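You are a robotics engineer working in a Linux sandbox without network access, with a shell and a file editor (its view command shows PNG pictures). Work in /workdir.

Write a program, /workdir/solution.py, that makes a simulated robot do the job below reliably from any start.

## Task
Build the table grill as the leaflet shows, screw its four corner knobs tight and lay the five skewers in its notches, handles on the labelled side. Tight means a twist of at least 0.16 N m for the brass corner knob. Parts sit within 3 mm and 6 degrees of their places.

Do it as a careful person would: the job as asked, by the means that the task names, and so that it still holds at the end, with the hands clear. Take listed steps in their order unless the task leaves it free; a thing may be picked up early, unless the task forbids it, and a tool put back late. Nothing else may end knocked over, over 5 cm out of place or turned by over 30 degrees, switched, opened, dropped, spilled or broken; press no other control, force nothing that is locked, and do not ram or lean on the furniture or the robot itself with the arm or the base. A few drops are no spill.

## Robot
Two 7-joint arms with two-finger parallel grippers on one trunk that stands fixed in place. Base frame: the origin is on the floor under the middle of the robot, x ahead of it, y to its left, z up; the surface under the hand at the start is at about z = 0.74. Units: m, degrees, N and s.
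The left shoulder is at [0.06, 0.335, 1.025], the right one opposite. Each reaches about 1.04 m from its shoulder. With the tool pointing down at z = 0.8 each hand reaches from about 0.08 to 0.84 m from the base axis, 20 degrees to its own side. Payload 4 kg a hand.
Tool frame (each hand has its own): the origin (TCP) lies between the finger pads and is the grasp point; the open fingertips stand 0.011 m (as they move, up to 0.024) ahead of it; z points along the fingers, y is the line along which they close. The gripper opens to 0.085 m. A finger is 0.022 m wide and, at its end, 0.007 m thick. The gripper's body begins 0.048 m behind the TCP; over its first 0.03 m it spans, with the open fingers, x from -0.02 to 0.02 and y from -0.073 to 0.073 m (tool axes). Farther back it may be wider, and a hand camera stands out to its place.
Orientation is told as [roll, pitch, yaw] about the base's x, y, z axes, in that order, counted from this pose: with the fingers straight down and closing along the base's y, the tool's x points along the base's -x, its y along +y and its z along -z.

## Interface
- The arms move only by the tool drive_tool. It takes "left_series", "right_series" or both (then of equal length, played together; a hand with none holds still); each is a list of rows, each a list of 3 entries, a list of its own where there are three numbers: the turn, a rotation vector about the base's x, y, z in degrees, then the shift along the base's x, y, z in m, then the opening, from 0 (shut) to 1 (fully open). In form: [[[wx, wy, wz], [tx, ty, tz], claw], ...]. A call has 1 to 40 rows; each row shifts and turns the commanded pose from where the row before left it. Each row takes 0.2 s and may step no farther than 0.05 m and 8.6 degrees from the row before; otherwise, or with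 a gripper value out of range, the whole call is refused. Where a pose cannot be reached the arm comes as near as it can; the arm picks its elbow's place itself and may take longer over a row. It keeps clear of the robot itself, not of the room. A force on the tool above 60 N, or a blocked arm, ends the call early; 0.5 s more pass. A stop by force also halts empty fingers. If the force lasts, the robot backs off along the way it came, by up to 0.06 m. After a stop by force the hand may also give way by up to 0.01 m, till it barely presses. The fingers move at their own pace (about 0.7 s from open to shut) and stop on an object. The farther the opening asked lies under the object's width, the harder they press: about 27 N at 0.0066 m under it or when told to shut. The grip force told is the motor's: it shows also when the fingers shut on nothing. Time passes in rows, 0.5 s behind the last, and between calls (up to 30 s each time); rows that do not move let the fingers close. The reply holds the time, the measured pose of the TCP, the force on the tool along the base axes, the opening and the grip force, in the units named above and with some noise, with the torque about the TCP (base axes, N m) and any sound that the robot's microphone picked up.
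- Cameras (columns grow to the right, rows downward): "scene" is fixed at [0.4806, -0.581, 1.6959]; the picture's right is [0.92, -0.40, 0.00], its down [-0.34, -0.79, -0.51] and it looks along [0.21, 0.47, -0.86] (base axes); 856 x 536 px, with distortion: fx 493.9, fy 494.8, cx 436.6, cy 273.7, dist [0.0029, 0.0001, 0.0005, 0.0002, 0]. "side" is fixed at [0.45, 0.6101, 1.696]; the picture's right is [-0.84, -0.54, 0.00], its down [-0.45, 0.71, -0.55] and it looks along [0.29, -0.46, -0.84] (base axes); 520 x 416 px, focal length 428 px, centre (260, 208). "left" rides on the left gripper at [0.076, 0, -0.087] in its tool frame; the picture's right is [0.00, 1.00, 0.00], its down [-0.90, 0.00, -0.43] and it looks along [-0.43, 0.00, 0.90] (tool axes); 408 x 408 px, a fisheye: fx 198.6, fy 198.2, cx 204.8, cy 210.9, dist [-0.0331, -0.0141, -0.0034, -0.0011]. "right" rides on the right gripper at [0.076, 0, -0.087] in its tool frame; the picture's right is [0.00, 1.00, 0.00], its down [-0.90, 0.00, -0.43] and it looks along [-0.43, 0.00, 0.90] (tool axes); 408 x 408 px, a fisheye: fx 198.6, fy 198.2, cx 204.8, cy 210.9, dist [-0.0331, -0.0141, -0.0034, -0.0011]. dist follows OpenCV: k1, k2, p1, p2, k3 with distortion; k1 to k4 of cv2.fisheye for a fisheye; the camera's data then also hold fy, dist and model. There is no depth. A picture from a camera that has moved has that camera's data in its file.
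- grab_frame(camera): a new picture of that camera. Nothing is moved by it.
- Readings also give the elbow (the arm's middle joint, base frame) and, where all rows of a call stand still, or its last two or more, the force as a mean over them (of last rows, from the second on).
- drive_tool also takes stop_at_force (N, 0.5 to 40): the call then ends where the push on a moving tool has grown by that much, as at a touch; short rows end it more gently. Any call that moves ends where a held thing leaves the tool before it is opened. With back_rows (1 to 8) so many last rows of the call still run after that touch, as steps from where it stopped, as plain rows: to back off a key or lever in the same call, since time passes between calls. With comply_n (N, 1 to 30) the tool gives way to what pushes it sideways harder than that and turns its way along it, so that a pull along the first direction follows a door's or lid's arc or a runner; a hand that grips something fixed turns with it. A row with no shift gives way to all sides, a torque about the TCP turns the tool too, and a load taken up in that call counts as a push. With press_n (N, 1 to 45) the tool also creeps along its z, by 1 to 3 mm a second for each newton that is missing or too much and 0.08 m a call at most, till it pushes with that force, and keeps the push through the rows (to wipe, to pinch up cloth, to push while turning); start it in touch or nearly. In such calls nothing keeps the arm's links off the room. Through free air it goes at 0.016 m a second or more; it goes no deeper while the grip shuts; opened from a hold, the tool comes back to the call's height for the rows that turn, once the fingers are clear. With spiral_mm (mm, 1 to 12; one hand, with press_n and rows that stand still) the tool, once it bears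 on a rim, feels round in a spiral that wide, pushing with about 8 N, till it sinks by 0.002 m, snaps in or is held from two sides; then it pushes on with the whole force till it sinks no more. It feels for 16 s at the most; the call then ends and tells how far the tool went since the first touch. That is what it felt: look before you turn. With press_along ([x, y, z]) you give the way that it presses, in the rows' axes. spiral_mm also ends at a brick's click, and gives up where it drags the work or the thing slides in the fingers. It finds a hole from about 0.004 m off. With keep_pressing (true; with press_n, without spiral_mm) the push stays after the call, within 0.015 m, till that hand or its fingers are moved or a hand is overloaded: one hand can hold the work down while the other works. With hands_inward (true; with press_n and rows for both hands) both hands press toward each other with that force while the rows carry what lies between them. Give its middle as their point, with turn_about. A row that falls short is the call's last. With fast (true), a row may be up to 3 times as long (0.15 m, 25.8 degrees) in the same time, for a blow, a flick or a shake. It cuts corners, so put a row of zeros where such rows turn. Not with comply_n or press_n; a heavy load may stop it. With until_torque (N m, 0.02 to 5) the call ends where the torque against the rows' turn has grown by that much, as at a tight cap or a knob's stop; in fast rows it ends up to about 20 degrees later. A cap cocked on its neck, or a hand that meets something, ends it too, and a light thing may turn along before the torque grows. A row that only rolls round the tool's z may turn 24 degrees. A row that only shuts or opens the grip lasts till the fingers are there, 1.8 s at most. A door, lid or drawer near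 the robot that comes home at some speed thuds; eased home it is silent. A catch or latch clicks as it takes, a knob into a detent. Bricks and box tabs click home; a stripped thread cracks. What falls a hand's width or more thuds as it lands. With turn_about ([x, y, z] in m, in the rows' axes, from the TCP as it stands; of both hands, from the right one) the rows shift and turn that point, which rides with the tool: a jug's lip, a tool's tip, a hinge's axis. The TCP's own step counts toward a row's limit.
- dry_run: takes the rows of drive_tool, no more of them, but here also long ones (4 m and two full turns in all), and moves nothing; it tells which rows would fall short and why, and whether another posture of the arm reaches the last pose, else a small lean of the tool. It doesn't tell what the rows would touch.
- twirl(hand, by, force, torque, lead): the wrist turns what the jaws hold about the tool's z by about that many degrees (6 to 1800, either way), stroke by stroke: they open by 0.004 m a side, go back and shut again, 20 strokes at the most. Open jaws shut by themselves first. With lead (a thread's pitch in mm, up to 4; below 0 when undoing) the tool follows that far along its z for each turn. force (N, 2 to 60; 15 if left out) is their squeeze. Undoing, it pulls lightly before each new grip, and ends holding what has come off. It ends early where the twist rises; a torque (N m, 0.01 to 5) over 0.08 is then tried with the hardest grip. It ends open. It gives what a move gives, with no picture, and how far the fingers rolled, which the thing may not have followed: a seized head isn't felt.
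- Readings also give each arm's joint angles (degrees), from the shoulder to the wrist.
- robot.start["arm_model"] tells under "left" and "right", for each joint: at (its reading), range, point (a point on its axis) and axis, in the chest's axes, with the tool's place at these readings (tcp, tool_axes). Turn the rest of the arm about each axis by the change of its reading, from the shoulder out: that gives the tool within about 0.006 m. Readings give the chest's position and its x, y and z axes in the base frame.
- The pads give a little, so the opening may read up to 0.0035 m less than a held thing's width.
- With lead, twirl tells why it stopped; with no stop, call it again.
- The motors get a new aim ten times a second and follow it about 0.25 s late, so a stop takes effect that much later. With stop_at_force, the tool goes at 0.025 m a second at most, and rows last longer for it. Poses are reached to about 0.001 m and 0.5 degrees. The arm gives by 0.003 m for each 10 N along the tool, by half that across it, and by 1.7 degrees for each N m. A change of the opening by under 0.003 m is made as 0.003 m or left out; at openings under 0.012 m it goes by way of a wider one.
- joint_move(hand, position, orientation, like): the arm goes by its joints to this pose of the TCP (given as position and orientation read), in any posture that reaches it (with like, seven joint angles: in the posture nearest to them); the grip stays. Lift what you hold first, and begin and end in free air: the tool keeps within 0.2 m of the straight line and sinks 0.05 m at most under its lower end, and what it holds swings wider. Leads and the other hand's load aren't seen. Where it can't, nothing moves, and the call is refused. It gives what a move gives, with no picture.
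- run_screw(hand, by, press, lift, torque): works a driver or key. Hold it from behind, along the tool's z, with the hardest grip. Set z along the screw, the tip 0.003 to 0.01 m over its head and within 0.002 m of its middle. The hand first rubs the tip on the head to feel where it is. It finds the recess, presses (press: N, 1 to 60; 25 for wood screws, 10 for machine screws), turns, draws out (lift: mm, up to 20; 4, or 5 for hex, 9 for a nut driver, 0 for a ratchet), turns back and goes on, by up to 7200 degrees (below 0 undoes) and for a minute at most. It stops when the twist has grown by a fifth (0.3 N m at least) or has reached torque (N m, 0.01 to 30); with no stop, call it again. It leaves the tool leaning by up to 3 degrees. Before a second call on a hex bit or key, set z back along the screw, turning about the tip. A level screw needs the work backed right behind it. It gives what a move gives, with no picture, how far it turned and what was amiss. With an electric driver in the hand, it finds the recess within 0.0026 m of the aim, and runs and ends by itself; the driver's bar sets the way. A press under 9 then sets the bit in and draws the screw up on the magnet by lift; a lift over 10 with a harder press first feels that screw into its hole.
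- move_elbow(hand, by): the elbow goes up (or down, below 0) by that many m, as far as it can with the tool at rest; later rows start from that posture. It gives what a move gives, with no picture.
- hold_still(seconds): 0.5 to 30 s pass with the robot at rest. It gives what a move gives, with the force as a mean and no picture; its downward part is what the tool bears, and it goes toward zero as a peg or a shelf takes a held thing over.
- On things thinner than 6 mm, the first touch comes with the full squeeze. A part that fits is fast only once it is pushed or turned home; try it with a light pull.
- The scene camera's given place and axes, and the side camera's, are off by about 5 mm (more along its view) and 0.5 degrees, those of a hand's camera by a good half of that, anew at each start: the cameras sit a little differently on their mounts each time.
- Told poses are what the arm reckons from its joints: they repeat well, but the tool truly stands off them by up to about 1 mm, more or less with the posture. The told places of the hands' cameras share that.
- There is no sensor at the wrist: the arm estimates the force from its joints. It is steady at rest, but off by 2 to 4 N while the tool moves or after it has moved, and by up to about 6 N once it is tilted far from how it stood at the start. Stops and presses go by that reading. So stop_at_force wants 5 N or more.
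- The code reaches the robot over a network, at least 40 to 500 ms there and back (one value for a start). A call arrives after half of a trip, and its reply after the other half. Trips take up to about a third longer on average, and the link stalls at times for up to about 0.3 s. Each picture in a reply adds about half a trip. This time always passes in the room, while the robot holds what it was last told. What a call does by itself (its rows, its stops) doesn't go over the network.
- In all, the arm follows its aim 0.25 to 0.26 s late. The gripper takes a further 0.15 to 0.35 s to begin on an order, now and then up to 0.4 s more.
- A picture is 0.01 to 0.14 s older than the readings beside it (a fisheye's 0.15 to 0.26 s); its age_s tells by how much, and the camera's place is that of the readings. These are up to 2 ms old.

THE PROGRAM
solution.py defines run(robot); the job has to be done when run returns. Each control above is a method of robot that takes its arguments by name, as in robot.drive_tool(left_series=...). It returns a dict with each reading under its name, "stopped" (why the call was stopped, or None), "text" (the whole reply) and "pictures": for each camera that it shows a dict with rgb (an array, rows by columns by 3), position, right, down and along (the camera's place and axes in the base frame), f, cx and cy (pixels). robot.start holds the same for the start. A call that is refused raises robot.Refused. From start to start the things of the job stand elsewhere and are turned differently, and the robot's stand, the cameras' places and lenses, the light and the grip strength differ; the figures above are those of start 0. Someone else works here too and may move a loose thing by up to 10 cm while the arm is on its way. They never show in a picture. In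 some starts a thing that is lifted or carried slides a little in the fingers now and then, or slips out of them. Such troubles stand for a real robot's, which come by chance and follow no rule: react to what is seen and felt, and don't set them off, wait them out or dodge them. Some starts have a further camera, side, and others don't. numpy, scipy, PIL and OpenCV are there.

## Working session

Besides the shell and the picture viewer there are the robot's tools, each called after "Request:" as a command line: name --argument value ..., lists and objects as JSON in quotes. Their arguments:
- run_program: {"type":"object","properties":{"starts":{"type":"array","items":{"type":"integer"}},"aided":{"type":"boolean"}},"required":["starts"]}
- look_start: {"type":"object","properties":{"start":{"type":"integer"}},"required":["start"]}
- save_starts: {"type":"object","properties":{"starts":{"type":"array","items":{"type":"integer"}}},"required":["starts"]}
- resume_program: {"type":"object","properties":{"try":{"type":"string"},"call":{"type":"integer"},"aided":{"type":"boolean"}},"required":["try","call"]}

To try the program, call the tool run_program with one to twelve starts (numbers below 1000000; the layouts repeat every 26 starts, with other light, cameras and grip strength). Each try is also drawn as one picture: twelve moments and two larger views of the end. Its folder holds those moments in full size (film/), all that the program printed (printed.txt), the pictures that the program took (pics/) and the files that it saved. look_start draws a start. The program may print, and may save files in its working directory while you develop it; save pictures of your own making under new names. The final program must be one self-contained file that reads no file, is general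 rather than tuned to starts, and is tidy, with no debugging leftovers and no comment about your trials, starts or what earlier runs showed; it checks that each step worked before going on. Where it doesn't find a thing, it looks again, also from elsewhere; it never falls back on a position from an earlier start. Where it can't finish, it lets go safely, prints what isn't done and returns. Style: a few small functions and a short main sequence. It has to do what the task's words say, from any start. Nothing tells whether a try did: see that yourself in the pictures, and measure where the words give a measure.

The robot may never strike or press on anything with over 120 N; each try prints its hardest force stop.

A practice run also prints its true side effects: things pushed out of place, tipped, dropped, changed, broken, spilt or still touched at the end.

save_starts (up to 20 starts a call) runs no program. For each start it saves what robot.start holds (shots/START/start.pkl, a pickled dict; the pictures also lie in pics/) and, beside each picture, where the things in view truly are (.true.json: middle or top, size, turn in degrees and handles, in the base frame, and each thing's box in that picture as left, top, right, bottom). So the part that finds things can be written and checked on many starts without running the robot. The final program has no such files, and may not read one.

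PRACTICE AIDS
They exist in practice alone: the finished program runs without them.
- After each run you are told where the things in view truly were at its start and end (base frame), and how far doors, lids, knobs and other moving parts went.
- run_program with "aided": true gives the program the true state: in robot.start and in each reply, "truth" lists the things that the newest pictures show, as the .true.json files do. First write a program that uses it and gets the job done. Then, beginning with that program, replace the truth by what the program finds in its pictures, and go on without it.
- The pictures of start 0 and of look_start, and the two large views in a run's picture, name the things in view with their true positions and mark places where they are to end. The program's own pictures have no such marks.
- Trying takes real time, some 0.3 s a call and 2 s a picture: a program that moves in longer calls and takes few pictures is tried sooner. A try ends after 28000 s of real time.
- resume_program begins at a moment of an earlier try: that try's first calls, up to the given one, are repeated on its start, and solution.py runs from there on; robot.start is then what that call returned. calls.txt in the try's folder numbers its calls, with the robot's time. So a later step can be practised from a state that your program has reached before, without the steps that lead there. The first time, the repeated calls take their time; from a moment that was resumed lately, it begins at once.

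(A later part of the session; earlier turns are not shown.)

Request:
run_program --starts '[1,10,24,15,19,7,0,4,8,9,5,20]' --aided true

```text
start 1: the program crashed; ended at 154 s after 74 calls; force stops 0; side effects: none; picture: runs/023_start1/film.png
truly, at the start (base frame, m): notched grill wall middle [0.67, 0.195, 0.778], turned 0.0 degrees; grill end wall middle [0.541, 0.065, 0.778], turned -90.0 degrees; cast charcoal grate middle [0.591, 0.38, 0.754], turned -10.0 degrees; notched grill wall middle [0.67, 0.247, 0.778], turned 0.0 degrees; grill end wall middle [0.525, -0.186, 0.747], turned 86.0 degrees; cast charcoal grate middle [0.751, 0.37, 0.754], turned -163.0 degrees; dark-handled skewer middle [0.7, -0.227, 0.76], turned -90.0 degrees; dark-handled skewer middle [0.7, -0.271, 0.76], turned -90.0 degrees; dark-handled skewer middle [0.7, -0.315, 0.76], turned -90.0 degrees; dark-handled skewer middle [0.7, -0.359, 0.76], turned -90.0 degrees; dark-handled skewer middle [0.763, -0.48, 0.745], turned 128.0 degrees; brass corner knob middle [0.586, -0.106, 0.752], turned -139.0 degrees; brass corner knob middle [0.581, -0.166, 0.752], turned -54.0 degrees; brass corner knob middle [0.515, -0.343, 0.752], turned 164.0 degrees; brass corner knob middle [0.565, -0.49, 0.752], turned 97.0 degrees; table grill pan middle [0.705, -0.015, 0.801], turned -90.0 degrees
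truly, at the end (base frame, m): notched grill wall middle [0.67, 0.195, 0.778], turned 0.0 degrees; grill end wall middle [0.541, 0.065, 0.778], turned -90.0 degrees; cast charcoal grate middle [0.591, 0.38, 0.754], turned -10.0 degrees; notched grill wall middle [0.67, 0.247, 0.778], turned 0.0 degrees; grill end wall middle [0.525, -0.186, 0.747], turned 86.0 degrees; cast charcoal grate middle [0.751, 0.37, 0.754], turned -163.0 degrees; dark-handled skewer middle [0.7, -0.227, 0.76], turned -90.0 degrees; dark-handled skewer middle [0.7, -0.271, 0.76], turned -90.0 degrees; dark-handled skewer middle [0.7, -0.315, 0.76], turned -90.0 degrees; dark-handled skewer middle [0.7, -0.359, 0.76], turned -90.0 degrees; dark-handled skewer middle [0.763, -0.48, 0.745], turned 128.0 degrees; brass corner knob middle [0.77, 0.115, 0.868], turned -159.0 degrees; brass corner knob middle [0.581, -0.166, 0.752], turned -54.0 degrees; brass corner knob middle [0.515, -0.343, 0.752], turned 164.0 degrees; brass corner knob middle [0.565, -0.49, 0.752], turned 97.0 degrees; table grill pan middle [0.705, -0.015, 0.801], turned -90.0 degrees
Traceback (most recent call last):
  File "solution.py", line 2013, in run
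    recover(shop) if troubled else steps[name]()
                                   ~~~~~~~~~~~^^
  File "solution.py", line 1937, in install
    carry(shop, in_seat or loose, seat)
    ~~~~~^^^^^^^^^^^^^^^^^^^^^^^^^^^^^^
  File "solution.py", line 1820, in carry
    return fit(shop, plan.arm, seat)
  File "solution.py", line 2093, in fit
    return _fit(shop, arm, seat)
  File "solution.py", line 1800, in fit
    shop.refine(thing, views, 0.3)
    ~~~~~~~~~~~^^^^^^^^^^^^^^^^^^^
  File "solution.py", line 1424, in refine
    pose = evidence.sharpened(thing.pose, scale, seats)
  File "solution.py", line 907, in sharpened
    return self.best_twin(self.refit(pose, scale * kind.spread, Pose(kind.spot), others=[*kind.lookalikes(pose), *guesses]))
                          ~~~~~~~~~~^^^^^^^^^^^^^^^^^^^^^^^^^^^^^^^^^^^^^^^^^^^^^^^^^^^^^^^^^^^^^^^^^^^^^^^^^^^^^^^^^^^^^^^
  File "solution.py", line 901, in refit
    if others: note(2, 'merits', self.kind.name, np.argmax(merits), ' '.join('%.2f' % m for m in (merits if len(merits) < 12 else merits[:4] + [max(merits[4:28]), max(merits[28:])])))  #dev
                                                                                                                                                                   ~~~^^^^^^^^^^^^^
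ValueError: max() iterable argument is empty

start 10: the program crashed; ended at 306 s after 133 calls; force stops 0; side effects: none; picture: runs/023_start10/film.png
truly, at the start (base frame, m): notched grill wall middle [0.72, 0.145, 0.778], turned 0.0 degrees; grill end wall middle [0.579, 0.024, 0.761], turned 120.0 degrees; cast charcoal grate middle [0.659, 0.425, 0.754], turned 69.0 degrees; notched grill wall middle [0.72, 0.197, 0.778], turned 0.0 degrees; grill end wall middle [0.591, -0.145, 0.778], turned -90.0 degrees; cast charcoal grate middle [0.949, 0.323, 0.754], turned 77.0 degrees; dark-handled skewer middle [0.75, -0.277, 0.76], turned -90.0 degrees; dark-handled skewer middle [0.75, -0.321, 0.76], turned -90.0 degrees; dark-handled skewer middle [0.75, -0.365, 0.76], turned -90.0 degrees; dark-handled skewer middle [0.75, -0.409, 0.76], turned -90.0 degrees; dark-handled skewer middle [0.739, -0.501, 0.747], turned 69.0 degrees; brass corner knob middle [0.587, -0.498, 0.752], turned 108.0 degrees; brass corner knob middle [0.787, -0.229, 0.752], turned -108.0 degrees; brass corner knob middle [0.588, -0.311, 0.752], turned 37.0 degrees; brass corner knob middle [0.57, -0.246, 0.752], turned -16.0 degrees; table grill pan middle [0.755, -0.065, 0.801], turned -90.0 degrees
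truly, at the end (base frame, m): notched grill wall middle [0.72, 0.145, 0.778], turned 0.0 degrees; grill end wall middle [0.579, 0.024, 0.761], turned 120.0 degrees; cast charcoal grate middle [0.659, 0.425, 0.754], turned 69.0 degrees; notched grill wall middle [0.72, 0.197, 0.778], turned 0.0 degrees; grill end wall middle [0.591, -0.145, 0.778], turned -90.0 degrees; cast charcoal grate middle [0.949, 0.323, 0.754], turned 77.0 degrees; dark-handled skewer middle [0.75, -0.277, 0.76], turned -90.0 degrees; dark-handled skewer middle [0.75, -0.321, 0.76], turned -90.0 degrees; dark-handled skewer middle [0.75, -0.365, 0.76], turned -90.0 degrees; dark-handled skewer middle [0.75, -0.409, 0.76], turned -90.0 degrees; dark-handled skewer middle [0.739, -0.501, 0.747], turned 69.0 degrees; brass corner knob middle [0.587, -0.498, 0.752], turned 108.0 degrees; brass corner knob middle [0.817, 0.066, 0.868], turned -170.0 degrees; brass corner knob middle [0.588, -0.311, 0.752], turned 37.0 degrees; brass corner knob middle [0.795, 0.432, 0.752], turned 43.0 degrees; table grill pan middle [0.754, -0.064, 0.801], turned -89.0 degrees
While fitting knob 1: the knob did not go in.
Traceback (most recent call last):
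  File "solution.py", line 2013, in run
    recover(shop) if troubled else steps[name]()
                                   ~~~~~~~~~~~^^
  File "solution.py", line 1937, in install
    carry(shop, in_seat or loose, seat)
    ~~~~~^^^^^^^^^^^^^^^^^^^^^^^^^^^^^^
  File "solution.py", line 1820, in carry
    return fit(shop, plan.arm, seat)
  File "solution.py", line 2093, in fit
    return _fit(shop, arm, seat)
  File "solution.py", line 1800, in fit
    shop.refine(thing, views, 0.3)
    ~~~~~~~~~~~^^^^^^^^^^^^^^^^^^^
  File "solution.py", line 1424, in refine
    pose = evidence.sharpened(thing.pose, scale, seats)
  File "solution.py", line 907, in sharpened
    return self.best_twin(self.refit(pose, scale * kind.spread, Pose(kind.spot), others=[*kind.lookalikes(pose), *guesses]))
                          ~~~~~~~~~~^^^^^^^^^^^^^^^^^^^^^^^^^^^^^^^^^^^^^^^^^^^^^^^^^^^^^^^^^^^^^^^^^^^^^^^^^^^^^^^^^^^^^^^
  File "solution.py", line 901, in refit
    if others: note(2, 'merits', self.kind.name, np.argmax(merits), ' '.join('%.2f' % m for m in (merits if len(merits) < 12 else merits[:4] + [max(merits[4:28]), max(merits[28:])])))  #dev
                                                                                                                                                                   ~~~^^^^^^^^^^^^^
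ValueError: max() iterable argument is empty

start 24: the program crashed; ended at 162 s after 81 calls; force stops 0; side effects: none; picture: runs/023_start24/film.png
truly, at the start (base frame, m): notched grill wall middle [0.72, 0.195, 0.778], turned 0.0 degrees; grill end wall middle [0.537, 0.042, 0.747], turned -104.0 degrees; cast charcoal grate middle [0.648, 0.372, 0.754], turned -74.0 degrees; notched grill wall middle [0.72, 0.247, 0.778], turned 0.0 degrees; grill end wall middle [0.654, -0.037, 0.747], turned 93.0 degrees; cast charcoal grate middle [0.837, 0.346, 0.754], turned -175.0 degrees; dark-handled skewer middle [0.75, -0.227, 0.76], turned -90.0 degrees; dark-handled skewer middle [0.701, -0.176, 0.745], turned -88.0 degrees; dark-handled skewer middle [0.75, -0.315, 0.76], turned -90.0 degrees; dark-handled skewer middle [0.75, -0.359, 0.76], turned -90.0 degrees; dark-handled skewer middle [0.749, -0.501, 0.745], turned -51.0 degrees; brass corner knob middle [0.58, -0.27, 0.752], turned -95.0 degrees; brass corner knob middle [0.548, -0.075, 0.752], turned 55.0 degrees; brass corner knob middle [0.589, -0.374, 0.752], turned 135.0 degrees; brass corner knob middle [0.59, -0.427, 0.752], turned -136.0 degrees; table grill pan middle [0.755, -0.015, 0.801], turned -90.0 degrees
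truly, at the end (base frame, m): notched grill wall middle [0.72, 0.195, 0.778], turned 0.0 degrees; grill end wall middle [0.537, 0.042, 0.747], turned -104.0 degrees; cast charcoal grate middle [0.648, 0.372, 0.754], turned -74.0 degrees; notched grill wall middle [0.72, 0.247, 0.778], turned 0.0 degrees; grill end wall middle [0.654, -0.037, 0.747], turned 93.0 degrees; cast charcoal grate middle [0.837, 0.346, 0.754], turned -175.0 degrees; dark-handled skewer middle [0.75, -0.227, 0.76], turned -90.0 degrees; dark-handled skewer middle [0.701, -0.176, 0.745], turned -88.0 degrees; dark-handled skewer middle [0.75, -0.315, 0.76], turned -90.0 degrees; dark-handled skewer middle [0.75, -0.359, 0.76], turned -90.0 degrees; dark-handled skewer middle [0.749, -0.501, 0.745], turned -51.0 degrees; brass corner knob middle [0.58, -0.27, 0.752], turned -95.0 degrees; brass corner knob middle [0.82, 0.115, 0.868], turned -5.0 degrees; brass corner knob middle [0.589, -0.374, 0.752], turned 135.0 degrees; brass corner knob middle [0.59, -0.427, 0.752], turned -136.0 degrees; table grill pan middle [0.755, -0.015, 0.801], turned -90.0 degrees
Traceback (most recent call last):
  File "solution.py", line 2013, in run
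    recover(shop) if troubled else steps[name]()
                                   ~~~~~~~~~~~^^
  File "solution.py", line 1937, in install
    carry(shop, in_seat or loose, seat)
    ~~~~~^^^^^^^^^^^^^^^^^^^^^^^^^^^^^^
  File "solution.py", line 1820, in carry
    return fit(shop, plan.arm, seat)
  File "solution.py", line 2093, in fit
    return _fit(shop, arm, seat)
  File "solution.py", line 1800, in fit
    shop.refine(thing, views, 0.3)
    ~~~~~~~~~~~^^^^^^^^^^^^^^^^^^^
  File "solution.py", line 1424, in refine
    pose = evidence.sharpened(thing.pose, scale, seats)
  File "solution.py", line 907, in sharpened
    return self.best_twin(self.refit(pose, scale * kind.spread, Pose(kind.spot), others=[*kind.lookalikes(pose), *guesses]))
                          ~~~~~~~~~~^^^^^^^^^^^^^^^^^^^^^^^^^^^^^^^^^^^^^^^^^^^^^^^^^^^^^^^^^^^^^^^^^^^^^^^^^^^^^^^^^^^^^^^
  File "solution.py", line 901, in refit
    if others: note(2, 'merits', self.kind.name, np.argmax(merits), ' '.join('%.2f' % m for m in (merits if len(merits) < 12 else merits[:4] + [max(merits[4:28]), max(merits[28:])])))  #dev
                                                                                                                                                                   ~~~^^^^^^^^^^^^^
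ValueError: max() iterable argument is empty

start 15: the program ran to its end; ended at 646 s after 372 calls; force stops 0; side effects: none; picture: runs/023_start15/film.png
truly, at the start (base frame, m): notched grill wall middle [0.67, 0.345, 0.778], turned 0.0 degrees; grill end wall middle [0.531, 0.251, 0.761], turned -16.0 degrees; cast charcoal grate middle [0.608, 0.607, 0.754], turned -95.0 degrees; notched grill wall middle [0.67, 0.397, 0.778], turned 0.0 degrees; grill end wall middle [0.559, 0.109, 0.751], turned 94.0 degrees; cast charcoal grate middle [0.859, 0.561, 0.754], turned -116.0 degrees; dark-handled skewer middle [0.821, 0.112, 0.745], turned -11.0 degrees; dark-handled skewer middle [0.7, -0.121, 0.76], turned -90.0 degrees; dark-handled skewer middle [0.7, -0.165, 0.76], turned -90.0 degrees; dark-handled skewer middle [0.7, -0.209, 0.76], turned -90.0 degrees; dark-handled skewer middle [0.7, -0.253, 0.76], turned -90.0 degrees; brass corner knob middle [0.53, -0.31, 0.752], turned 39.0 degrees; brass corner knob middle [0.611, -0.311, 0.752], turned 114.0 degrees; brass corner knob middle [0.531, -0.017, 0.752], turned -170.0 degrees; brass corner knob middle [0.699, -0.343, 0.752], turned 148.0 degrees; table grill pan middle [0.705, 0.135, 0.801], turned -90.0 degrees
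truly, at the end (base frame, m): notched grill wall middle [0.77, 0.135, 0.815], turned -90.0 degrees; grill end wall middle [0.531, 0.251, 0.761], turned -16.0 degrees; cast charcoal grate middle [0.608, 0.607, 0.754], turned -95.0 degrees; notched grill wall middle [0.64, 0.135, 0.815], turned -90.0 degrees; grill end wall middle [0.559, 0.109, 0.751], turned 94.0 degrees; cast charcoal grate middle [0.859, 0.561, 0.754], turned -116.0 degrees; dark-handled skewer middle [0.683, 0.092, 0.842], turned -90.0 degrees; dark-handled skewer middle [0.687, 0.223, 0.842], turned -90.0 degrees; dark-handled skewer middle [0.682, 0.18, 0.842], turned -90.0 degrees; dark-handled skewer middle [0.686, 0.136, 0.842], turned -90.0 degrees; dark-handled skewer middle [0.685, 0.047, 0.842], turned -90.0 degrees; brass corner knob middle [0.53, -0.31, 0.752], turned 39.0 degrees; brass corner knob middle [0.611, -0.311, 0.752], turned 114.0 degrees; brass corner knob middle [0.531, -0.017, 0.752], turned -170.0 degrees; brass corner knob middle [0.699, -0.343, 0.752], turned 148.0 degrees
While fitting skewer 4: the skewer is not where it was.
While fitting skewer 4: the left arm stopped short: stopped in row 3 (left hand): the held thing left the tool; the commanded pose is now the measured one.
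The grill is built, its knobs are tight and the skewers lie in it.

start 19: the program ran to its end; ended at 612 s after 363 calls; force stops 0; side effects: none; picture: runs/023_start19/film.png
truly, at the start (base frame, m): notched grill wall middle [0.67, 0.195, 0.778], turned 0.0 degrees; grill end wall middle [0.538, 0.099, 0.761], turned -20.0 degrees; cast charcoal grate middle [0.574, 0.471, 0.754], turned 157.0 degrees; notched grill wall middle [0.67, 0.247, 0.778], turned 0.0 degrees; grill end wall middle [0.687, -0.206, 0.759], turned -2.0 degrees; cast charcoal grate middle [0.868, 0.391, 0.754], turned -25.0 degrees; dark-handled skewer middle [0.823, -0.091, 0.745], turned 11.0 degrees; dark-handled skewer middle [0.7, -0.271, 0.76], turned -90.0 degrees; dark-handled skewer middle [0.7, -0.315, 0.76], turned -90.0 degrees; dark-handled skewer middle [0.7, -0.359, 0.76], turned -90.0 degrees; dark-handled skewer middle [0.7, -0.403, 0.76], turned -90.0 degrees; brass corner knob middle [0.606, -0.47, 0.752], turned -13.0 degrees; brass corner knob middle [0.495, -0.084, 0.752], turned 18.0 degrees; brass corner knob middle [0.763, -0.478, 0.752], turned -113.0 degrees; brass corner knob middle [0.525, -0.026, 0.752], turned -92.0 degrees; table grill pan middle [0.705, -0.015, 0.801], turned -90.0 degrees
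truly, at the end (base frame, m): notched grill wall middle [0.769, -0.015, 0.815], turned 90.0 degrees; grill end wall middle [0.538, 0.099, 0.761], turned -20.0 degrees; cast charcoal grate middle [0.574, 0.471, 0.754], turned 157.0 degrees; notched grill wall middle [0.64, -0.015, 0.815], turned -90.0 degrees; grill end wall middle [0.687, -0.206, 0.759], turned -2.0 degrees; cast charcoal grate middle [0.868, 0.391, 0.754], turned -25.0 degrees; dark-handled skewer middle [0.684, -0.103, 0.842], turned -90.0 degrees; dark-handled skewer middle [0.687, 0.073, 0.842], turned -90.0 degrees; dark-handled skewer middle [0.685, 0.029, 0.842], turned -90.0 degrees; dark-handled skewer middle [0.684, -0.015, 0.842], turned -90.0 degrees; dark-handled skewer middle [0.686, -0.058, 0.842], turned -90.0 degrees; brass corner knob middle [0.606, -0.47, 0.752], turned -13.0 degrees; brass corner knob middle [0.495, -0.084, 0.752], turned 18.0 degrees; brass corner knob middle [0.763, -0.478, 0.752], turned -113.0 degrees; brass corner knob middle [0.525, -0.026, 0.752], turned -92.0 degrees
The grill is built, its knobs are tight and the skewers lie in it.

start 7: the program ran to its end; ended at 655 s after 340 calls; force stops 0; side effects: none; picture: runs/023_start7/film.png
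truly, at the start (base frame, m): notched grill wall middle [0.72, 0.195, 0.778], turned 0.0 degrees; grill end wall middle [0.61, 0.108, 0.761], turned 82.0 degrees; cast charcoal grate middle [0.607, 0.421, 0.754], turned -153.0 degrees; notched grill wall middle [0.72, 0.247, 0.778], turned 0.0 degrees; grill end wall middle [0.61, -0.134, 0.751], turned 88.0 degrees; cast charcoal grate middle [0.83, 0.354, 0.754], turned 45.0 degrees; dark-handled skewer middle [0.75, -0.227, 0.76], turned -90.0 degrees; dark-handled skewer middle [0.75, -0.271, 0.76], turned -90.0 degrees; dark-handled skewer middle [0.75, -0.315, 0.76], turned -90.0 degrees; dark-handled skewer middle [0.75, -0.359, 0.76], turned -90.0 degrees; dark-handled skewer middle [0.75, -0.403, 0.76], turned -90.0 degrees; brass corner knob middle [0.836, -0.538, 0.752], turned -64.0 degrees; brass corner knob middle [0.605, -0.459, 0.752], turned -110.0 degrees; brass corner knob middle [0.679, -0.459, 0.752], turned -40.0 degrees; brass corner knob middle [0.581, -0.289, 0.752], turned -123.0 degrees; table grill pan middle [0.755, -0.015, 0.801], turned -90.0 degrees
truly, at the end (base frame, m): notched grill wall middle [0.816, 0.005, 0.815], turned -71.0 degrees; grill end wall middle [0.61, 0.108, 0.761], turned 82.0 degrees; cast charcoal grate middle [0.607, 0.421, 0.754], turned -153.0 degrees; notched grill wall middle [0.693, -0.036, 0.815], turned -71.0 degrees; grill end wall middle [0.61, -0.134, 0.751], turned 88.0 degrees; cast charcoal grate middle [0.83, 0.354, 0.754], turned 45.0 degrees; dark-handled skewer middle [0.763, -0.105, 0.842], turned -71.0 degrees; dark-handled skewer middle [0.707, 0.062, 0.842], turned -71.0 degrees; dark-handled skewer middle [0.72, 0.019, 0.842],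 turned -71.0 degrees; dark-handled skewer middle [0.736, -0.022, 0.842], turned -71.0 degrees; dark-handled skewer middle [0.749, -0.064, 0.842], turned -71.0 degrees; brass corner knob middle [0.836, -0.538, 0.752], turned -64.0 degrees; brass corner knob middle [0.605, -0.459, 0.752], turned -110.0 degrees; brass corner knob middle [0.679, -0.459, 0.752], turned -40.0 degrees; brass corner knob middle [0.581, -0.289, 0.752], turned -123.0 degrees
The grill is built, its knobs are tight and the skewers lie in it.

start 0: the program crashed; ended at 557 s after 273 calls; force stops 0; side effects: mg knob3 was dropped, not set down; mg knob1 was dropped, not set down; picture: runs/023_start0/film.png
truly, at the start (base frame, m): notched grill wall middle [0.67, 0.245, 0.778], turned 0.0 degrees; grill end wall middle [0.562, 0.093, 0.761], turned -115.0 degrees; cast charcoal grate middle [0.62, 0.429, 0.754], turned 28.0 degrees; notched grill wall middle [0.67, 0.297, 0.778], turned 0.0 degrees; grill end wall middle [0.546, -0.06, 0.761], turned 114.0 degrees; cast charcoal grate middle [0.928, 0.384, 0.754], turned 109.0 degrees; dark-handled skewer middle [0.7, -0.177, 0.76], turned -90.0 degrees; dark-handled skewer middle [0.7, -0.221, 0.76], turned -90.0 degrees; dark-handled skewer middle [0.7, -0.265, 0.76], turned -90.0 degrees; dark-handled skewer middle [0.7, -0.309, 0.76], turned -90.0 degrees; dark-handled skewer middle [0.656, -0.418, 0.745], turned -70.0 degrees; brass corner knob middle [0.492, -0.363, 0.752], turned -129.0 degrees; brass corner knob middle [0.54, -0.207, 0.752], turned -166.0 degrees; brass corner knob middle [0.877, -0.113, 0.752], turned -56.0 degrees; brass corner knob middle [0.542, -0.335, 0.752], turned -87.0 degrees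; table grill pan middle [0.705, 0.035, 0.801], turned -90.0 degrees
truly, at the end (base frame, m): notched grill wall middle [0.67, 0.245, 0.778], turned 0.0 degrees; grill end wall middle [0.562, 0.093, 0.761], turned -115.0 degrees; cast charcoal grate middle [0.62, 0.429, 0.754], turned 28.0 degrees; notched grill wall middle [0.67, 0.297, 0.778], turned 0.0 degrees; grill end wall middle [0.546, -0.06, 0.761], turned 114.0 degrees; cast charcoal grate middle [0.928, 0.384, 0.754], turned 109.0 degrees; dark-handled skewer middle [0.7, -0.177, 0.76], turned -90.0 degrees; dark-handled skewer middle [0.7, -0.221, 0.76], turned -90.0 degrees; dark-handled skewer middle [0.7, -0.265, 0.76], turned -90.0 degrees; dark-handled skewer middle [0.7, -0.309, 0.76], turned -90.0 degrees; dark-handled skewer middle [0.656, -0.418, 0.745], turned -70.0 degrees; brass corner knob middle [0.743, 0.182, 0.753], turned 65.0 degrees; brass corner knob middle [0.842, -0.109, 0.752], turned 162.0 degrees; brass corner knob middle [0.77, 0.165, 0.868], turned -34.0 degrees; brass corner knob middle [0.549, -0.172, 0.752], turned 34.0 degrees; table grill pan middle [0.705, 0.035, 0.801], turned -90.0 degrees
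While fitting knob 1: the knob has slipped from the hand.
While fitting knob 1: the knob has slipped from the hand.
While fitting knob 1: the knob has slipped from the hand.
While fitting knob 1: the knob has slipped from the hand.
While fitting knob 1: the knob has slipped from the hand.
While fitting knob 1: the knob is not where it was.
Traceback (most recent call last):
  File "solution.py", line 2013, in run
    recover(shop) if troubled else steps[name]()
                                   ~~~~~~~~~~~^^
  File "solution.py", line 1937, in install
    carry(shop, in_seat or loose, seat)
    ~~~~~^^^^^^^^^^^^^^^^^^^^^^^^^^^^^^
  File "solution.py", line 1820, in carry
    return fit(shop, plan.arm, seat)
  File "solution.py", line 2093, in fit
    return _fit(shop, arm, seat)
  File "solution.py", line 1800, in fit
    shop.refine(thing, views, 0.3)
    ~~~~~~~~~~~^^^^^^^^^^^^^^^^^^^
  File "solution.py", line 1424, in refine
    pose = evidence.sharpened(thing.pose, scale, seats)
  File "solution.py", line 907, in sharpened
    return self.best_twin(self.refit(pose, scale * kind.spread, Pose(kind.spot), others=[*kind.lookalikes(pose), *guesses]))
                          ~~~~~~~~~~^^^^^^^^^^^^^^^^^^^^^^^^^^^^^^^^^^^^^^^^^^^^^^^^^^^^^^^^^^^^^^^^^^^^^^^^^^^^^^^^^^^^^^^
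  File "solution.py", line 901, in refit
    if others: note(2, 'merits', self.kind.name, np.argmax(merits), ' '.join('%.2f' % m for m in (merits if len(merits) < 12 else merits[:4] + [max(merits[4:28]), max(merits[28:])])))  #dev
                                                                                                                                                                   ~~~^^^^^^^^^^^^^
ValueError: max() iterable argument is empty

start 4: the program ran to its end; ended at 947 s after 409 calls; force stops 0; side effects: mg knob2 on the floor; mg knob1 was dropped, not set down; mg knob2 was dropped, not set down; mg knob0 was dropped, not set down; mg knob3 was dropped, not set down; picture: runs/023_start4/film.png
truly, at the start (base frame, m): notched grill wall middle [0.67, 0.245, 0.778], turned 0.0 degrees; grill end wall middle [0.552, 0.082, 0.761], turned 142.0 degrees; cast charcoal grate middle [0.583, 0.407, 0.754], turned 95.0 degrees; notched grill wall middle [0.67, 0.297, 0.778], turned 0.0 degrees; grill end wall middle [0.541, -0.045, 0.778], turned -90.0 degrees; cast charcoal grate middle [0.921, 0.434, 0.754], turned -91.0 degrees; dark-handled skewer middle [0.7, -0.177, 0.76], turned -90.0 degrees; dark-handled skewer middle [0.7, -0.221, 0.76], turned -90.0 degrees; dark-handled skewer middle [0.7, -0.265, 0.76], turned -90.0 degrees; dark-handled skewer middle [0.7, -0.309, 0.76], turned -90.0 degrees; dark-handled skewer middle [0.7, -0.353, 0.76], turned -90.0 degrees; brass corner knob middle [0.737, -0.129, 0.752], turned 79.0 degrees; brass corner knob middle [0.878, -0.29, 0.752], turned -9.0 degrees; brass corner knob middle [0.649, -0.406, 0.752], turned 110.0 degrees; brass corner knob middle [0.536, -0.257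, 0.752], turned 6.0 degrees; table grill pan middle [0.705, 0.035, 0.801], turned -90.0 degrees
truly, at the end (base frame, m): notched grill wall middle [0.67, 0.245, 0.778], turned 0.0 degrees; grill end wall middle [0.552, 0.082, 0.761], turned 142.0 degrees; cast charcoal grate middle [0.583, 0.407, 0.754], turned 95.0 degrees; notched grill wall middle [0.67, 0.297, 0.778], turned 0.0 degrees; grill end wall middle [0.541, -0.045, 0.778], turned -90.0 degrees; cast charcoal grate middle [0.921, 0.434, 0.754], turned -91.0 degrees; dark-handled skewer middle [0.703, -0.161, 0.755], turned -74.0 degrees; dark-handled skewer middle [0.709, -0.226, 0.76], turned -82.0 degrees; dark-handled skewer middle [0.702, -0.277, 0.76], turned -82.0 degrees; dark-handled skewer middle [0.7, -0.309, 0.76], turned -90.0 degrees; dark-handled skewer middle [0.7, -0.353, 0.76], turned -90.0 degrees; brass corner knob middle [0.502, -0.186, 0.752], turned 118.0 degrees; brass corner knob middle [1.008, -0.424, 0.752], turned 46.0 degrees; brass corner knob middle [0.707, -0.693, 0.012], turned 110.0 degrees; brass corner knob middle [0.581, -0.165, 0.752], turned -50.0 degrees
While fitting knob 1: the knob has slipped from the hand.
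While fitting knob 1: the knob has slipped from the hand.
While fitting knob 1: the knob lies otherwise than it seemed.
While fitting knob 1: the fingers met something on the way to the knob.
While fitting knob 1: the knob has slipped from the hand.
While fitting knob 1: the fingers met something on the way to the knob.
While fitting knob 1: the knob has slipped from the hand.
While fitting knob 1: the knob has slipped from the hand.
While fitting knob 1: the knob is not where it was.
The grill is built, its knobs are tight and the skewers lie in it.

start 8: the program ran to its end; ended at 960 s after 452 calls; force stops 0; side effects: mg wall1 on the floor; mg wall1 was dropped, not set down; mg wall0 was dropped, not set down; picture: runs/023_start8/film.png
truly, at the start (base frame, m): notched grill wall middle [0.67, 0.245, 0.778], turned 0.0 degrees; grill end wall middle [0.541, 0.115, 0.778], turned -90.0 degrees; cast charcoal grate middle [0.597, 0.444, 0.754], turned 53.0 degrees; notched grill wall middle [0.67, 0.297, 0.778], turned 0.0 degrees; grill end wall middle [0.555, -0.05, 0.761], turned -94.0 degrees; cast charcoal grate middle [0.908, 0.381, 0.754], turned 26.0 degrees; dark-handled skewer middle [0.7, -0.177, 0.76], turned -90.0 degrees; dark-handled skewer middle [0.7, -0.221, 0.76], turned -90.0 degrees; dark-handled skewer middle [0.703, -0.141, 0.745], turned 92.0 degrees; dark-handled skewer middle [0.74, -0.295, 0.76], turned 83.0 degrees; dark-handled skewer middle [0.7, -0.353, 0.76], turned -90.0 degrees; brass corner knob middle [0.511, -0.309, 0.752], turned 21.0 degrees; brass corner knob middle [0.543, -0.15, 0.752], turned -63.0 degrees; brass corner knob middle [0.547, -0.394, 0.752], turned 57.0 degrees; brass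 corner knob middle [0.685, -0.421, 0.752], turned 48.0 degrees
truly, at the end (base frame, m): notched grill wall middle [0.662, 0.205, 0.752], turned 0.0 degrees; grill end wall middle [0.775, 0.47, 0.747], turned -150.0 degrees; cast charcoal grate middle [0.597, 0.444, 0.754], turned 53.0 degrees; notched grill wall middle [0.743, 0.648, 0.001], turned -180.0 degrees; grill end wall middle [0.555, -0.05, 0.761], turned -94.0 degrees; cast charcoal grate middle [0.908, 0.381, 0.754], turned 26.0 degrees; dark-handled skewer middle [0.7, -0.177, 0.76], turned -90.0 degrees; dark-handled skewer middle [0.7, -0.221, 0.76], turned -90.0 degrees; dark-handled skewer middle [0.703, -0.141, 0.745], turned 92.0 degrees; dark-handled skewer middle [0.74, -0.295, 0.76], turned 83.0 degrees; dark-handled skewer middle [0.7, -0.353, 0.76], turned -90.0 degrees; brass corner knob middle [0.511, -0.309, 0.752], turned 21.0 degrees; brass corner knob middle [0.543, -0.15, 0.752], turned -63.0 degrees; brass corner knob middle [0.547, -0.394, 0.752], turned 57.0 degrees; brass corner knob middle [0.685, -0.421, 0.752], turned 48.0 degrees
While fitting long wall 1: the long wall has slipped from the hand.
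While fitting long wall 1: the long wall has slipped from the hand.
While fitting long wall 1: the long wall has slipped from the hand.
While fitting long wall 1: there is no way to move the long wall.
While fitting long wall 1: there is no way to move the long wall.
While fitting long wall 1: there is no way to move the long wall.
While fitting long wall 1: there is no way to move the long wall.
The grill is built, its knobs are tight and the skewers lie in it.

start 9: the program ran to its end; ended at 855 s after 348 calls; force stops 0; side effects: mg end1 on the floor; picture: runs/023_start9/film.png
truly, at the start (base frame, m): notched grill wall middle [0.67, 0.245, 0.778], turned 0.0 degrees; grill end wall middle [0.541, 0.115, 0.778], turned -90.0 degrees; cast charcoal grate middle [0.549, 0.471, 0.754], turned -169.0 degrees; notched grill wall middle [0.67, 0.297, 0.778], turned 0.0 degrees; grill end wall middle [0.541, -0.045, 0.778], turned -90.0 degrees; cast charcoal grate middle [0.845, 0.469, 0.754], turned 131.0 degrees; dark-handled skewer middle [0.7, -0.177, 0.76], turned -90.0 degrees; dark-handled skewer middle [0.7, -0.221, 0.76], turned -90.0 degrees; dark-handled skewer middle [0.754, -0.134, 0.745], turned -90.0 degrees; dark-handled skewer middle [0.779, -0.301, 0.761], turned -74.0 degrees; dark-handled skewer middle [0.705, -0.433, 0.745], turned -65.0 degrees; brass corner knob middle [0.601, 0.13, 0.752], turned 168.0 degrees; brass corner knob middle [0.509, -0.202, 0.752], turned 27.0 degrees; brass corner knob middle [0.523, -0.345, 0.752], turned -53.0 degrees; brass corner knob middle [0.538, -0.42, 0.752], turned -179.0 degrees; table grill pan middle [0.705, 0.035, 0.801], turned -90.0 degrees
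truly, at the end (base frame, m): notched grill wall middle [0.67, 0.245, 0.778], turned 0.0 degrees; grill end wall middle [0.478, 0.187, 0.755], turned 90.0 degrees; cast charcoal grate middle [0.704, 0.408, 0.754], turned 38.0 degrees; notched grill wall middle [0.67, 0.297, 0.778], turned 0.0 degrees; grill end wall middle [0.292, 0.154, 0.015], turned -163.0 degrees; cast charcoal grate middle [0.845, 0.469, 0.754], turned 131.0 degrees; dark-handled skewer middle [0.692, -0.194, 0.76], turned -83.0 degrees; dark-handled skewer middle [0.7, -0.221, 0.76], turned -90.0 degrees; dark-handled skewer middle [0.754, -0.144, 0.745], turned -178.0 degrees; dark-handled skewer middle [0.779, -0.301, 0.761], turned -74.0 degrees; dark-handled skewer middle [0.705, -0.433, 0.745], turned -65.0 degrees; brass corner knob middle [0.619, 0.196, 0.752], turned 158.0 degrees; brass corner knob middle [0.509, -0.202, 0.752], turned 27.0 degrees; brass corner knob middle [0.523, -0.345, 0.752], turned -53.0 degrees; brass corner knob middle [0.538, -0.42, 0.752], turned -179.0 degrees
While fitting end wall 1: the end wall has slipped from the hand.
While fitting end wall 1: the end wall has slipped from the hand.
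While fitting end wall 1: the end wall is not where it was.
While fitting end wall 1: the end wall has slipped from the hand.
While fitting end wall 1: there is no way to move the end wall.
While fitting end wall 1: the end wall lies otherwise than it seemed.
While fitting end wall 1: there is no way to move the end wall.
While fitting end wall 1: there is no way to move the end wall.
While fitting end wall 1: the end wall has slipped from the hand.
The grill is built, its knobs are tight and the skewers lie in it.

start 5: the program ran to its end; ended at 879 s after 424 calls; force stops 0; side effects: none; picture: runs/023_start5/film.png
truly, at the start (base frame, m): notched grill wall middle [0.672, 0.245, 0.778], turned 0.0 degrees; grill end wall middle [0.515, 0.269, 0.747], turned 88.0 degrees; cast charcoal grate middle [0.647, 0.43, 0.754], turned -66.0 degrees; notched grill wall middle [0.67, 0.297, 0.778], turned 0.0 degrees; grill end wall middle [0.544, 0.051, 0.761], turned 77.0 degrees; cast charcoal grate middle [0.837, 0.453, 0.754], turned -1.0 degrees; dark-handled skewer middle [0.7, -0.177, 0.76], turned -90.0 degrees; dark-handled skewer middle [0.7, -0.221, 0.76], turned -90.0 degrees; dark-handled skewer middle [0.7, -0.265, 0.76], turned -90.0 degrees; dark-handled skewer middle [0.647, -0.426, 0.745], turned -86.0 degrees; dark-handled skewer middle [0.726, -0.338, 0.76], turned 108.0 degrees; brass corner knob middle [0.587, -0.065, 0.752], turned -2.0 degrees; brass corner knob middle [0.519, -0.074, 0.752], turned -13.0 degrees; brass corner knob middle [0.53, -0.129, 0.752], turned 53.0 degrees; brass corner knob middle [0.511, -0.34, 0.752], turned 157.0 degrees; table grill pan middle [0.705, 0.035, 0.801], turned -90.0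 degrees
truly, at the end (base frame, m): notched grill wall middle [0.672, 0.245, 0.778], turned 0.0 degrees; grill end wall middle [0.515, 0.269, 0.747], turned 88.0 degrees; cast charcoal grate middle [0.705, 0.095, 0.788], turned -90.0 degrees; notched grill wall middle [0.67, 0.297, 0.778], turned 0.0 degrees; grill end wall middle [0.544, 0.051, 0.761], turned 77.0 degrees; cast charcoal grate middle [0.705, -0.026, 0.788], turned -90.0 degrees; dark-handled skewer middle [0.697, -0.111, 0.745], turned -178.0 degrees; dark-handled skewer middle [0.699, -0.147, 0.745], turned -86.0 degrees; dark-handled skewer middle [0.684, 0.125, 0.782], turned -91.0 degrees; dark-handled skewer middle [0.687, 0.113, 0.782], turned 47.0 degrees; dark-handled skewer middle [0.726, -0.338, 0.76], turned 108.0 degrees; brass corner knob middle [0.587, -0.065, 0.752], turned -2.0 degrees; brass corner knob middle [0.519, -0.074, 0.752], turned -13.0 degrees; brass corner knob middle [0.53, -0.129, 0.752], turned 53.0 degrees; brass corner knob middle [0.511, -0.34, 0.752], turned 157.0 degrees
While fitting grate 1: the grate has slipped from the hand.
While fitting grate 1: the grate has slipped from the hand.
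While fitting skewer 1: the skewer has slipped from the hand.
While fitting skewer 1: the skewer has slipped from the hand.
While fitting skewer 1: the skewer has slipped from the hand.
While fitting skewer 1: the skewer is not where it was.
While fitting skewer 1: the skewer is not where it was.
While fitting skewer 1: the skewer is not where it was.
The grill is built, its knobs are tight and the skewers lie in it.

start 20: the program ran to its end; ended at 725 s after 406 calls; force stops 0; side effects: none; picture: runs/023_start20/film.png
truly, at the start (base frame, m): notched grill wall middle [0.67, 0.195, 0.778], turned 0.0 degrees; grill end wall middle [0.498, 0.019, 0.747], turned -84.0 degrees; cast charcoal grate middle [0.616, 0.38, 0.754], turned -141.0 degrees; notched grill wall middle [0.67, 0.247, 0.778], turned 0.0 degrees; grill end wall middle [0.571, -0.169, 0.748], turned -90.0 degrees; cast charcoal grate middle [0.814, 0.398, 0.754], turned -93.0 degrees; dark-handled skewer middle [0.774, -0.471, 0.745], turned 75.0 degrees; dark-handled skewer middle [0.829, -0.084, 0.745], turned -165.0 degrees; dark-handled skewer middle [0.7, -0.315, 0.76], turned -90.0 degrees; dark-handled skewer middle [0.7, -0.359, 0.76], turned -90.0 degrees; dark-handled skewer middle [0.7, -0.403, 0.76], turned -90.0 degrees; brass corner knob middle [0.616, 0.15, 0.752], turned -174.0 degrees; brass corner knob middle [0.516, -0.165, 0.752], turned 125.0 degrees; brass corner knob middle [0.598, 0.008, 0.752], turned 24.0 degrees; brass corner knob middle [0.542, -0.486, 0.752], turned -73.0 degrees; table grill pan middle [0.705, -0.015, 0.801], turned -90.0 degrees
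truly, at the end (base frame, m): notched grill wall middle [0.756, -0.016, 0.815], turned 90.0 degrees; grill end wall middle [0.498, 0.019, 0.747], turned -84.0 degrees; cast charcoal grate middle [0.616, 0.38, 0.754], turned -141.0 degrees; notched grill wall middle [0.626, -0.016, 0.815], turned -90.0 degrees; grill end wall middle [0.571, -0.169, 0.748], turned -90.0 degrees; cast charcoal grate middle [0.814, 0.398, 0.754], turned -93.0 degrees; dark-handled skewer middle [0.67, -0.103, 0.842], turned -90.0 degrees; dark-handled skewer middle [0.67, -0.059, 0.842], turned -90.0 degrees; dark-handled skewer middle [0.673, 0.073, 0.842], turned -90.0 degrees; dark-handled skewer middle [0.674, 0.029, 0.842], turned -90.0 degrees; dark-handled skewer middle [0.67, -0.015, 0.842], turned -90.0 degrees; brass corner knob middle [0.616, 0.15, 0.752], turned -174.0 degrees; brass corner knob middle [0.516, -0.165, 0.752], turned 125.0 degrees; brass corner knob middle [0.598, 0.008, 0.752], turned 24.0 degrees; brass corner knob middle [0.542, -0.486, 0.752], turned -73.0 degrees
The grill is built, its knobs are tight and the skewers lie in it.
```

```bash
cd /workdir; pkill -f "seq 1 200"; awk 'NR%5==1{print $1,$4,$8,$9}' tmp/mem.txt; for s in 15 19 7 20 10; do echo == $s; python3 dev/lg.py 023_start$s | cut -c1-170; done
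```

```text
16:12:37 365 3619 1.11
16:15:07 852 3131 0.09
16:17:37 2460 1524 4.14
16:20:08 2903 1080 11.46
16:22:39 2883 1101 12.55
16:25:09 2815 1168 10.67
16:27:40 2247 1737 3.78
16:30:10 2292 1692 1.95
16:32:40 2039 1945 1.46
16:35:10 2058 1925 1.06
16:37:40 2037 1947 1.88
16:40:10 1370 2614 1.21
16:42:40 1169 2815 0.60
16:45:11 751 3233 0.44
16:47:41 571 3413 0.24
== 15
71 p20 plan skewer left 20.4 False [805. 17. 746.] lean 18 slant 13 [521. 602. 745.]
104 p22 refined 0.99 0.80 skewer [821. 108. 745.] err [ 0.2 -3.8 -0. ] yaw 0.5 tilt 0.5/2.0
104 p22 plan skewer left 20.3 False [804. 15. 746.] lean 18 slant 13 [512. 458. 745.]
114 p23 refined 0.94 0.90 skewer [821. 109. 745.] err [ 0.1 -3.3 -0.2] yaw 0.5 tilt 0.5/2.0
136 p23 plan long wall left 7.5 True [670. 345. 778.] lean 44 slant 0 
288 p47 plan skewer left 1.7 True [ 605. -122. 761.] lean 24 slant 0 
350 p57 refined 0.91 0.80 skewer [684. 223. 842.] err [-2.6 -0.5 0.3] yaw 0.1 tilt 0.0/0.0
350 p57 plan skewer left 2.3 True [ 605. -166. 760.] lean 24 slant 0 
361 p58 elbow left [0.1492, -0.0638, 1.143]
364 p59 plan skewer left 2.3 True [ 604. -166. 761.] lean 24 slant 0 
414 p67 plan skewer right 2.7 True [ 605. -210. 760.] lean 24 slant 0 
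475 p77 plan skewer left 3.7 True [519. 363. 748.] lean 12 slant 0 
486 p79 refined 0.85 0.69 skewer [511. 460. 749.] err [ 1.1 -1.8 4. ] yaw -0.1 tilt 0.7/2.0
486 p79 plan skewer left 2.7 True [518. 365. 750.] lean 12 slant 0 
491 p80 refined 0.93 1.17 skewer [511. 460. 749.] err [ 1.3 -1.7 4.4] yaw -0.1 tilt 0.6/2.0
498 p80 gap 0.0 short [ 0.3 -0.4 0.3 -0.3 -0.1 -0.1]
498 p80 !! While fitting skewer 4: the skewer is not where it was.
500 p80 stuck left stopped in row 3 (left hand): the held thing left the tool; the commanded pose is now the measured one [0.5107, 0.4506, 0.8033] [0.7, 11.3,
500 p80 !! While fitting skewer 4: the left arm stopped short: stopped in row 3 (left hand): the held thing left the tool; the commanded pose is now the measu
509 p83 plan skewer left 2.9 True [517. 367. 749.] lean 12 slant 0 
517 p85 refined 0.92 1.02 skewer [511. 461. 748.] err [ 1. -0.6 3. ] yaw -0.3 tilt 1.4/2.0
517 p85 plan skewer left 3.5 True [517. 367. 750.] lean 24 slant 0 
523 p86 refined 1.03 1.22 skewer [511. 462. 747.] err [0.9 0. 2.4] yaw -0.2 tilt 1.6/2.0
545 p88 held skewer [685. 90. 891.] err [ 2.3 -1.8 0.6] yaw 0.0 tilt 0.3/0.0
571 p93 plan skewer right 1.9 True [ 605. -254. 760.] lean 12 slant 0 
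584 p95 refined 0.87 0.85 skewer [ 698. -255. 759.] err [-2.4 -1.6 -1. ] yaw -0.1 tilt 0.1/0.0
584 p95 plan skewer right 2.1 True [ 603. -254. 759.] lean 12 slant 0 
588 p96 refined 0.98 1.25 skewer [ 697. -254. 759.] err [-2.6 -1.5 -1. ] yaw -0.1 tilt 0.1/0.0
607 p98 slid [-3.4 0.5 -1.7 0. 0.7 -0. ] 1.25
641 p107 misfit skewer 0.71
646 p107 !! The grill is built, its knobs are tight and the skewers lie in it.
== 19
71 p20 plan skewer right 19.9 False [ 842. -185. 748.] lean 17 slant 0 [ 532. -285. 745.]
141 p23 plan long wall right 4.8 True [671. 197. 776.] lean 44 slant 0 
148 p25 refined 0.82 0.86 long wall [669. 196. 776.] err [-0.8 1. -2.5] yaw 0.2 tilt 0.6/0.0
148 p25 plan long wall right 4.8 True [669. 196. 776.] lean 44 slant 0 
154 p26 refined 0.75 0.72 long wall [669. 196. 775.] err [-0.9 0.9 -2.6] yaw 0.2 tilt 0.8/0.0
214 p35 plan long wall left 0.3 True [671. 247. 777.] lean 11 slant 0 
292 p47 misfit long wall 0.79
292 p47 plan skewer right 1.8 True [ 604. -271. 761.] lean 12 slant 0 
330 p52 slid [ 3.2 0. 1.1 -0. -0.5 0. ] 0.91
330 p52 held skewer [682. 73. 894.] err [-2.5 0.1 1.7] yaw -0.4 tilt 0.5/0.0
342 p56 held skewer [683. 72. 863.] err [-2.5 -0.6 1.6] yaw 0.0 tilt 0.2/0.0
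346 p58 held skewer [685. 73. 863.] err [-2.4 0.1 1.1] yaw 0.1 tilt 0.4/0.0
362 p61 plan skewer right 1.2 True [ 606. -315. 761.] lean 12 slant 0 
421 p71 misfit skewer 0.61
421 p71 plan skewer right 1.3 True [ 605. -359. 760.] lean 12 slant 0 
487 p83 refined 0.85 0.81 skewer [ 703. -403. 760.] err [3. 0.2 0.1] yaw 0.0 tilt 0.0/0.0
487 p83 plan skewer right 1.4 True [ 608. -403. 760.] lean 12 slant 0 
490 p84 refined 0.94 1.23 skewer [ 704. -403. 760.] err [3.6 0.2 0.2] yaw 0.0 tilt 0.0/0.0
509 p86 slid [ 3.4 0.1 0.9 0. -0.2 -0.1] 1.05
514 p88 held skewer [682. -60. 893.] err [-2.6 -1. 0.7] yaw 0.5 tilt 0.3/0.0
521 p90 held skewer [685. -59. 862.] err [-2.8 -1.1 -0.1] yaw -0.1 tilt 0.2/0.0
539 p93 plan skewer right 3.5 True [ 505. -240. 748.] lean 12 slant 0 
601 p103 misfit skewer 1.12
601 p103 plan skewer right 0.2 True [ 587. -103. 842.] lean 12 slant 0 
608 p105 misfit skewer 0.81
612 p105 !! The grill is built, its knobs are tight and the skewers lie in it.
== 7
81 p20 slide [ 0. 0. 0. 0. 0. 20.] 2.872062166508664
146 p24 plan long wall left 6.4 True [720. 196. 777.] lean 45 slant 14 
317 p48 plan skewer right 1.6 True [ 654. -271. 761.] lean 12 slant 0 
335 p51 refined 0.94 1.27 skewer [ 748. -271. 760.] err [-2.3 -0.2 0.3] yaw 0.0 tilt 0.1/0.0
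388 p58 misfit skewer 0.83
388 p58 plan skewer right 1.2 True [ 653. -315. 761.] lean 12 slant 0 
521 p78 refined 0.89 0.80 skewer [733. -23. 842.] err [-2.6 -1. 0.4] yaw -0.2 tilt 0.5/0.0
521 p78 misfit skewer 0.76
521 p78 plan skewer right 1.3 True [ 654. -403. 761.] lean 12 slant 0 
598 p91 refined 0.94 1.31 skewer [ 748. -227. 760.] err [-2.5 -0.1 -0.1] yaw 0.0 tilt 0.0/0.0
655 p98 !! The grill is built, its knobs are tight and the skewers lie in it.
== 20
134 p24 plan skewer left 17.4 False [805. 9. 746.] lean 45 slant 5 [720. 428. 745.]
179 p27 plan long wall right 3.1 True [670. 196. 777.] lean 44 slant 0 
335 p51 plan skewer right 1.5 True [ 605. -315. 760.] lean 12 slant 0 
352 p54 refined 0.81 1.14 skewer [ 698. -315. 760.] err [-2.5 -0.1 0.1] yaw -0.1 tilt 0.3/0.0
373 p56 slid [-3. -0.3 1.2 0. 0.3 -0. ] 1.08
398 p60 elbow right [0.1188, 0.0668, 1.1508]
401 p61 plan skewer right 1.3 True [ 605. -359. 760.] lean 12 slant 0 
437 p66 held skewer [670. 29. 892.] err [-2.7 0.7 0.5] yaw -0.5 tilt 0.7/0.0
445 p68 held skewer [671. 29. 862.] err [-2.6 0.3 -0.2] yaw 0.0 tilt 0.1/0.0
464 p71 refined 0.97 0.69 skewer [671. 29. 843.] err [-2.8 0.2 0.5] yaw 0.0 tilt 0.1/0.0
464 p71 plan skewer right 1.4 True [ 604. -403. 761.] lean 12 slant 0 
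526 p81 plan skewer left 3.4 True [669. 522. 749.] lean 12 slant 0 
536 p83 refined 0.91 0.82 skewer [701. 432. 747.] err [-0.3 -0.9 2.3] yaw 0.2 tilt 1.6/2.0
536 p83 plan skewer left 3.1 True [669. 522. 750.] lean 12 slant 0 
541 p84 refined 0.99 1.15 skewer [701. 432. 747.] err [-0.2 -1. 2.4] yaw 0.2 tilt 1.6/2.0
559 p84 elbow right [0.3929, -0.579, 1.0939]
598 p93 plan skewer right 11.6 False [ 865. -495. 748.] lean 12 slant 0 [ 556. -380. 745.]
644 p98 refined 1.10 1.07 skewer [ 531. -310. 743.] err [-0.7 1.7 -2.3] yaw 0.1 tilt 2.6/2.0
644 p98 plan skewer left 5.4 True [ 505. -219. 747.] lean 24 slant 0 
653 p99 refined 1.11 1.11 skewer [ 531. -310. 742.] err [-0.9 1.7 -3. ] yaw 0.1 tilt 2.7/2.0
671 p101 slid [-2.1 -0.3 2.9 0.1 -0.9 -0.1] 1.14
676 p103 held skewer [ 669. -103. 892.] err [-3.5 -0.1 1. ] yaw -0.3 tilt 0.3/0.0
683 p105 slid [-3.6 -0.3 -1.3 0. -0. -0.1] 1.17
712 p110 before [21.5, 26.2, 8.5, 88.6, 1.9, 46.1, 84.2] [-0.3 -0.2 -0.3 -0. -0. 0. ]
713 p110 unwind right [21.4 25.4 8.3 87. 2. 48.5 84.2] [ 3.2 25.2 4.2 83.5 1. 59.2 42.1] 0.05
724 p110 after [-14.6, 24.9, 0.6, 80.0, -0.2, 69.9, 0.2] [ 0.1 0.3 -0.7 0. 0.1 -0. ]
725 p110 !! The grill is built, its knobs are tight and the skewers lie in it.
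== 10
51 p10 elbow right [0.45, -0.384, 1.1729]
64 p13 elbow right [0.203, 0.0069, 1.233]
93 p20 plan knob left 3.0 True [ 570. -246. 749.] lean 24 slant 0 
175 p27 slid [-2.4 0. 5.3 -0. -0. -0. ] 0.87
175 p27 held knob [821. 64. 899.] err [ 0.3 -1. 8.1] yaw 0.0 tilt 0.2/0.0
182 p29 held knob [821. 63. 894.] err [ 0.1 -0.7 9.5] yaw 0.0 tilt 0.1/0.0
190 p29 knob height 0.009092910053275949
196 p29 knob height 0.008492910053276015
202 p31 held knob [821. 65. 890.] err [ 0.7 -0.4 6.2] yaw 0.0 tilt 0.2/2.0
208 p33 held knob [819. 64. 894.] err [ 0.5 -0.6 8. ] yaw 0.0 tilt 0.4/1.0
216 p33 knob height 0.0077815717621601
222 p33 knob height 0.007381571762160144
223 p33 !! While fitting knob 1: the knob did not go in.
235 p33 plan knob right 4.1 True [ 788. -230. 749.] lean 32 slant 0 
294 p38 knob height 0.001512549981700917
```

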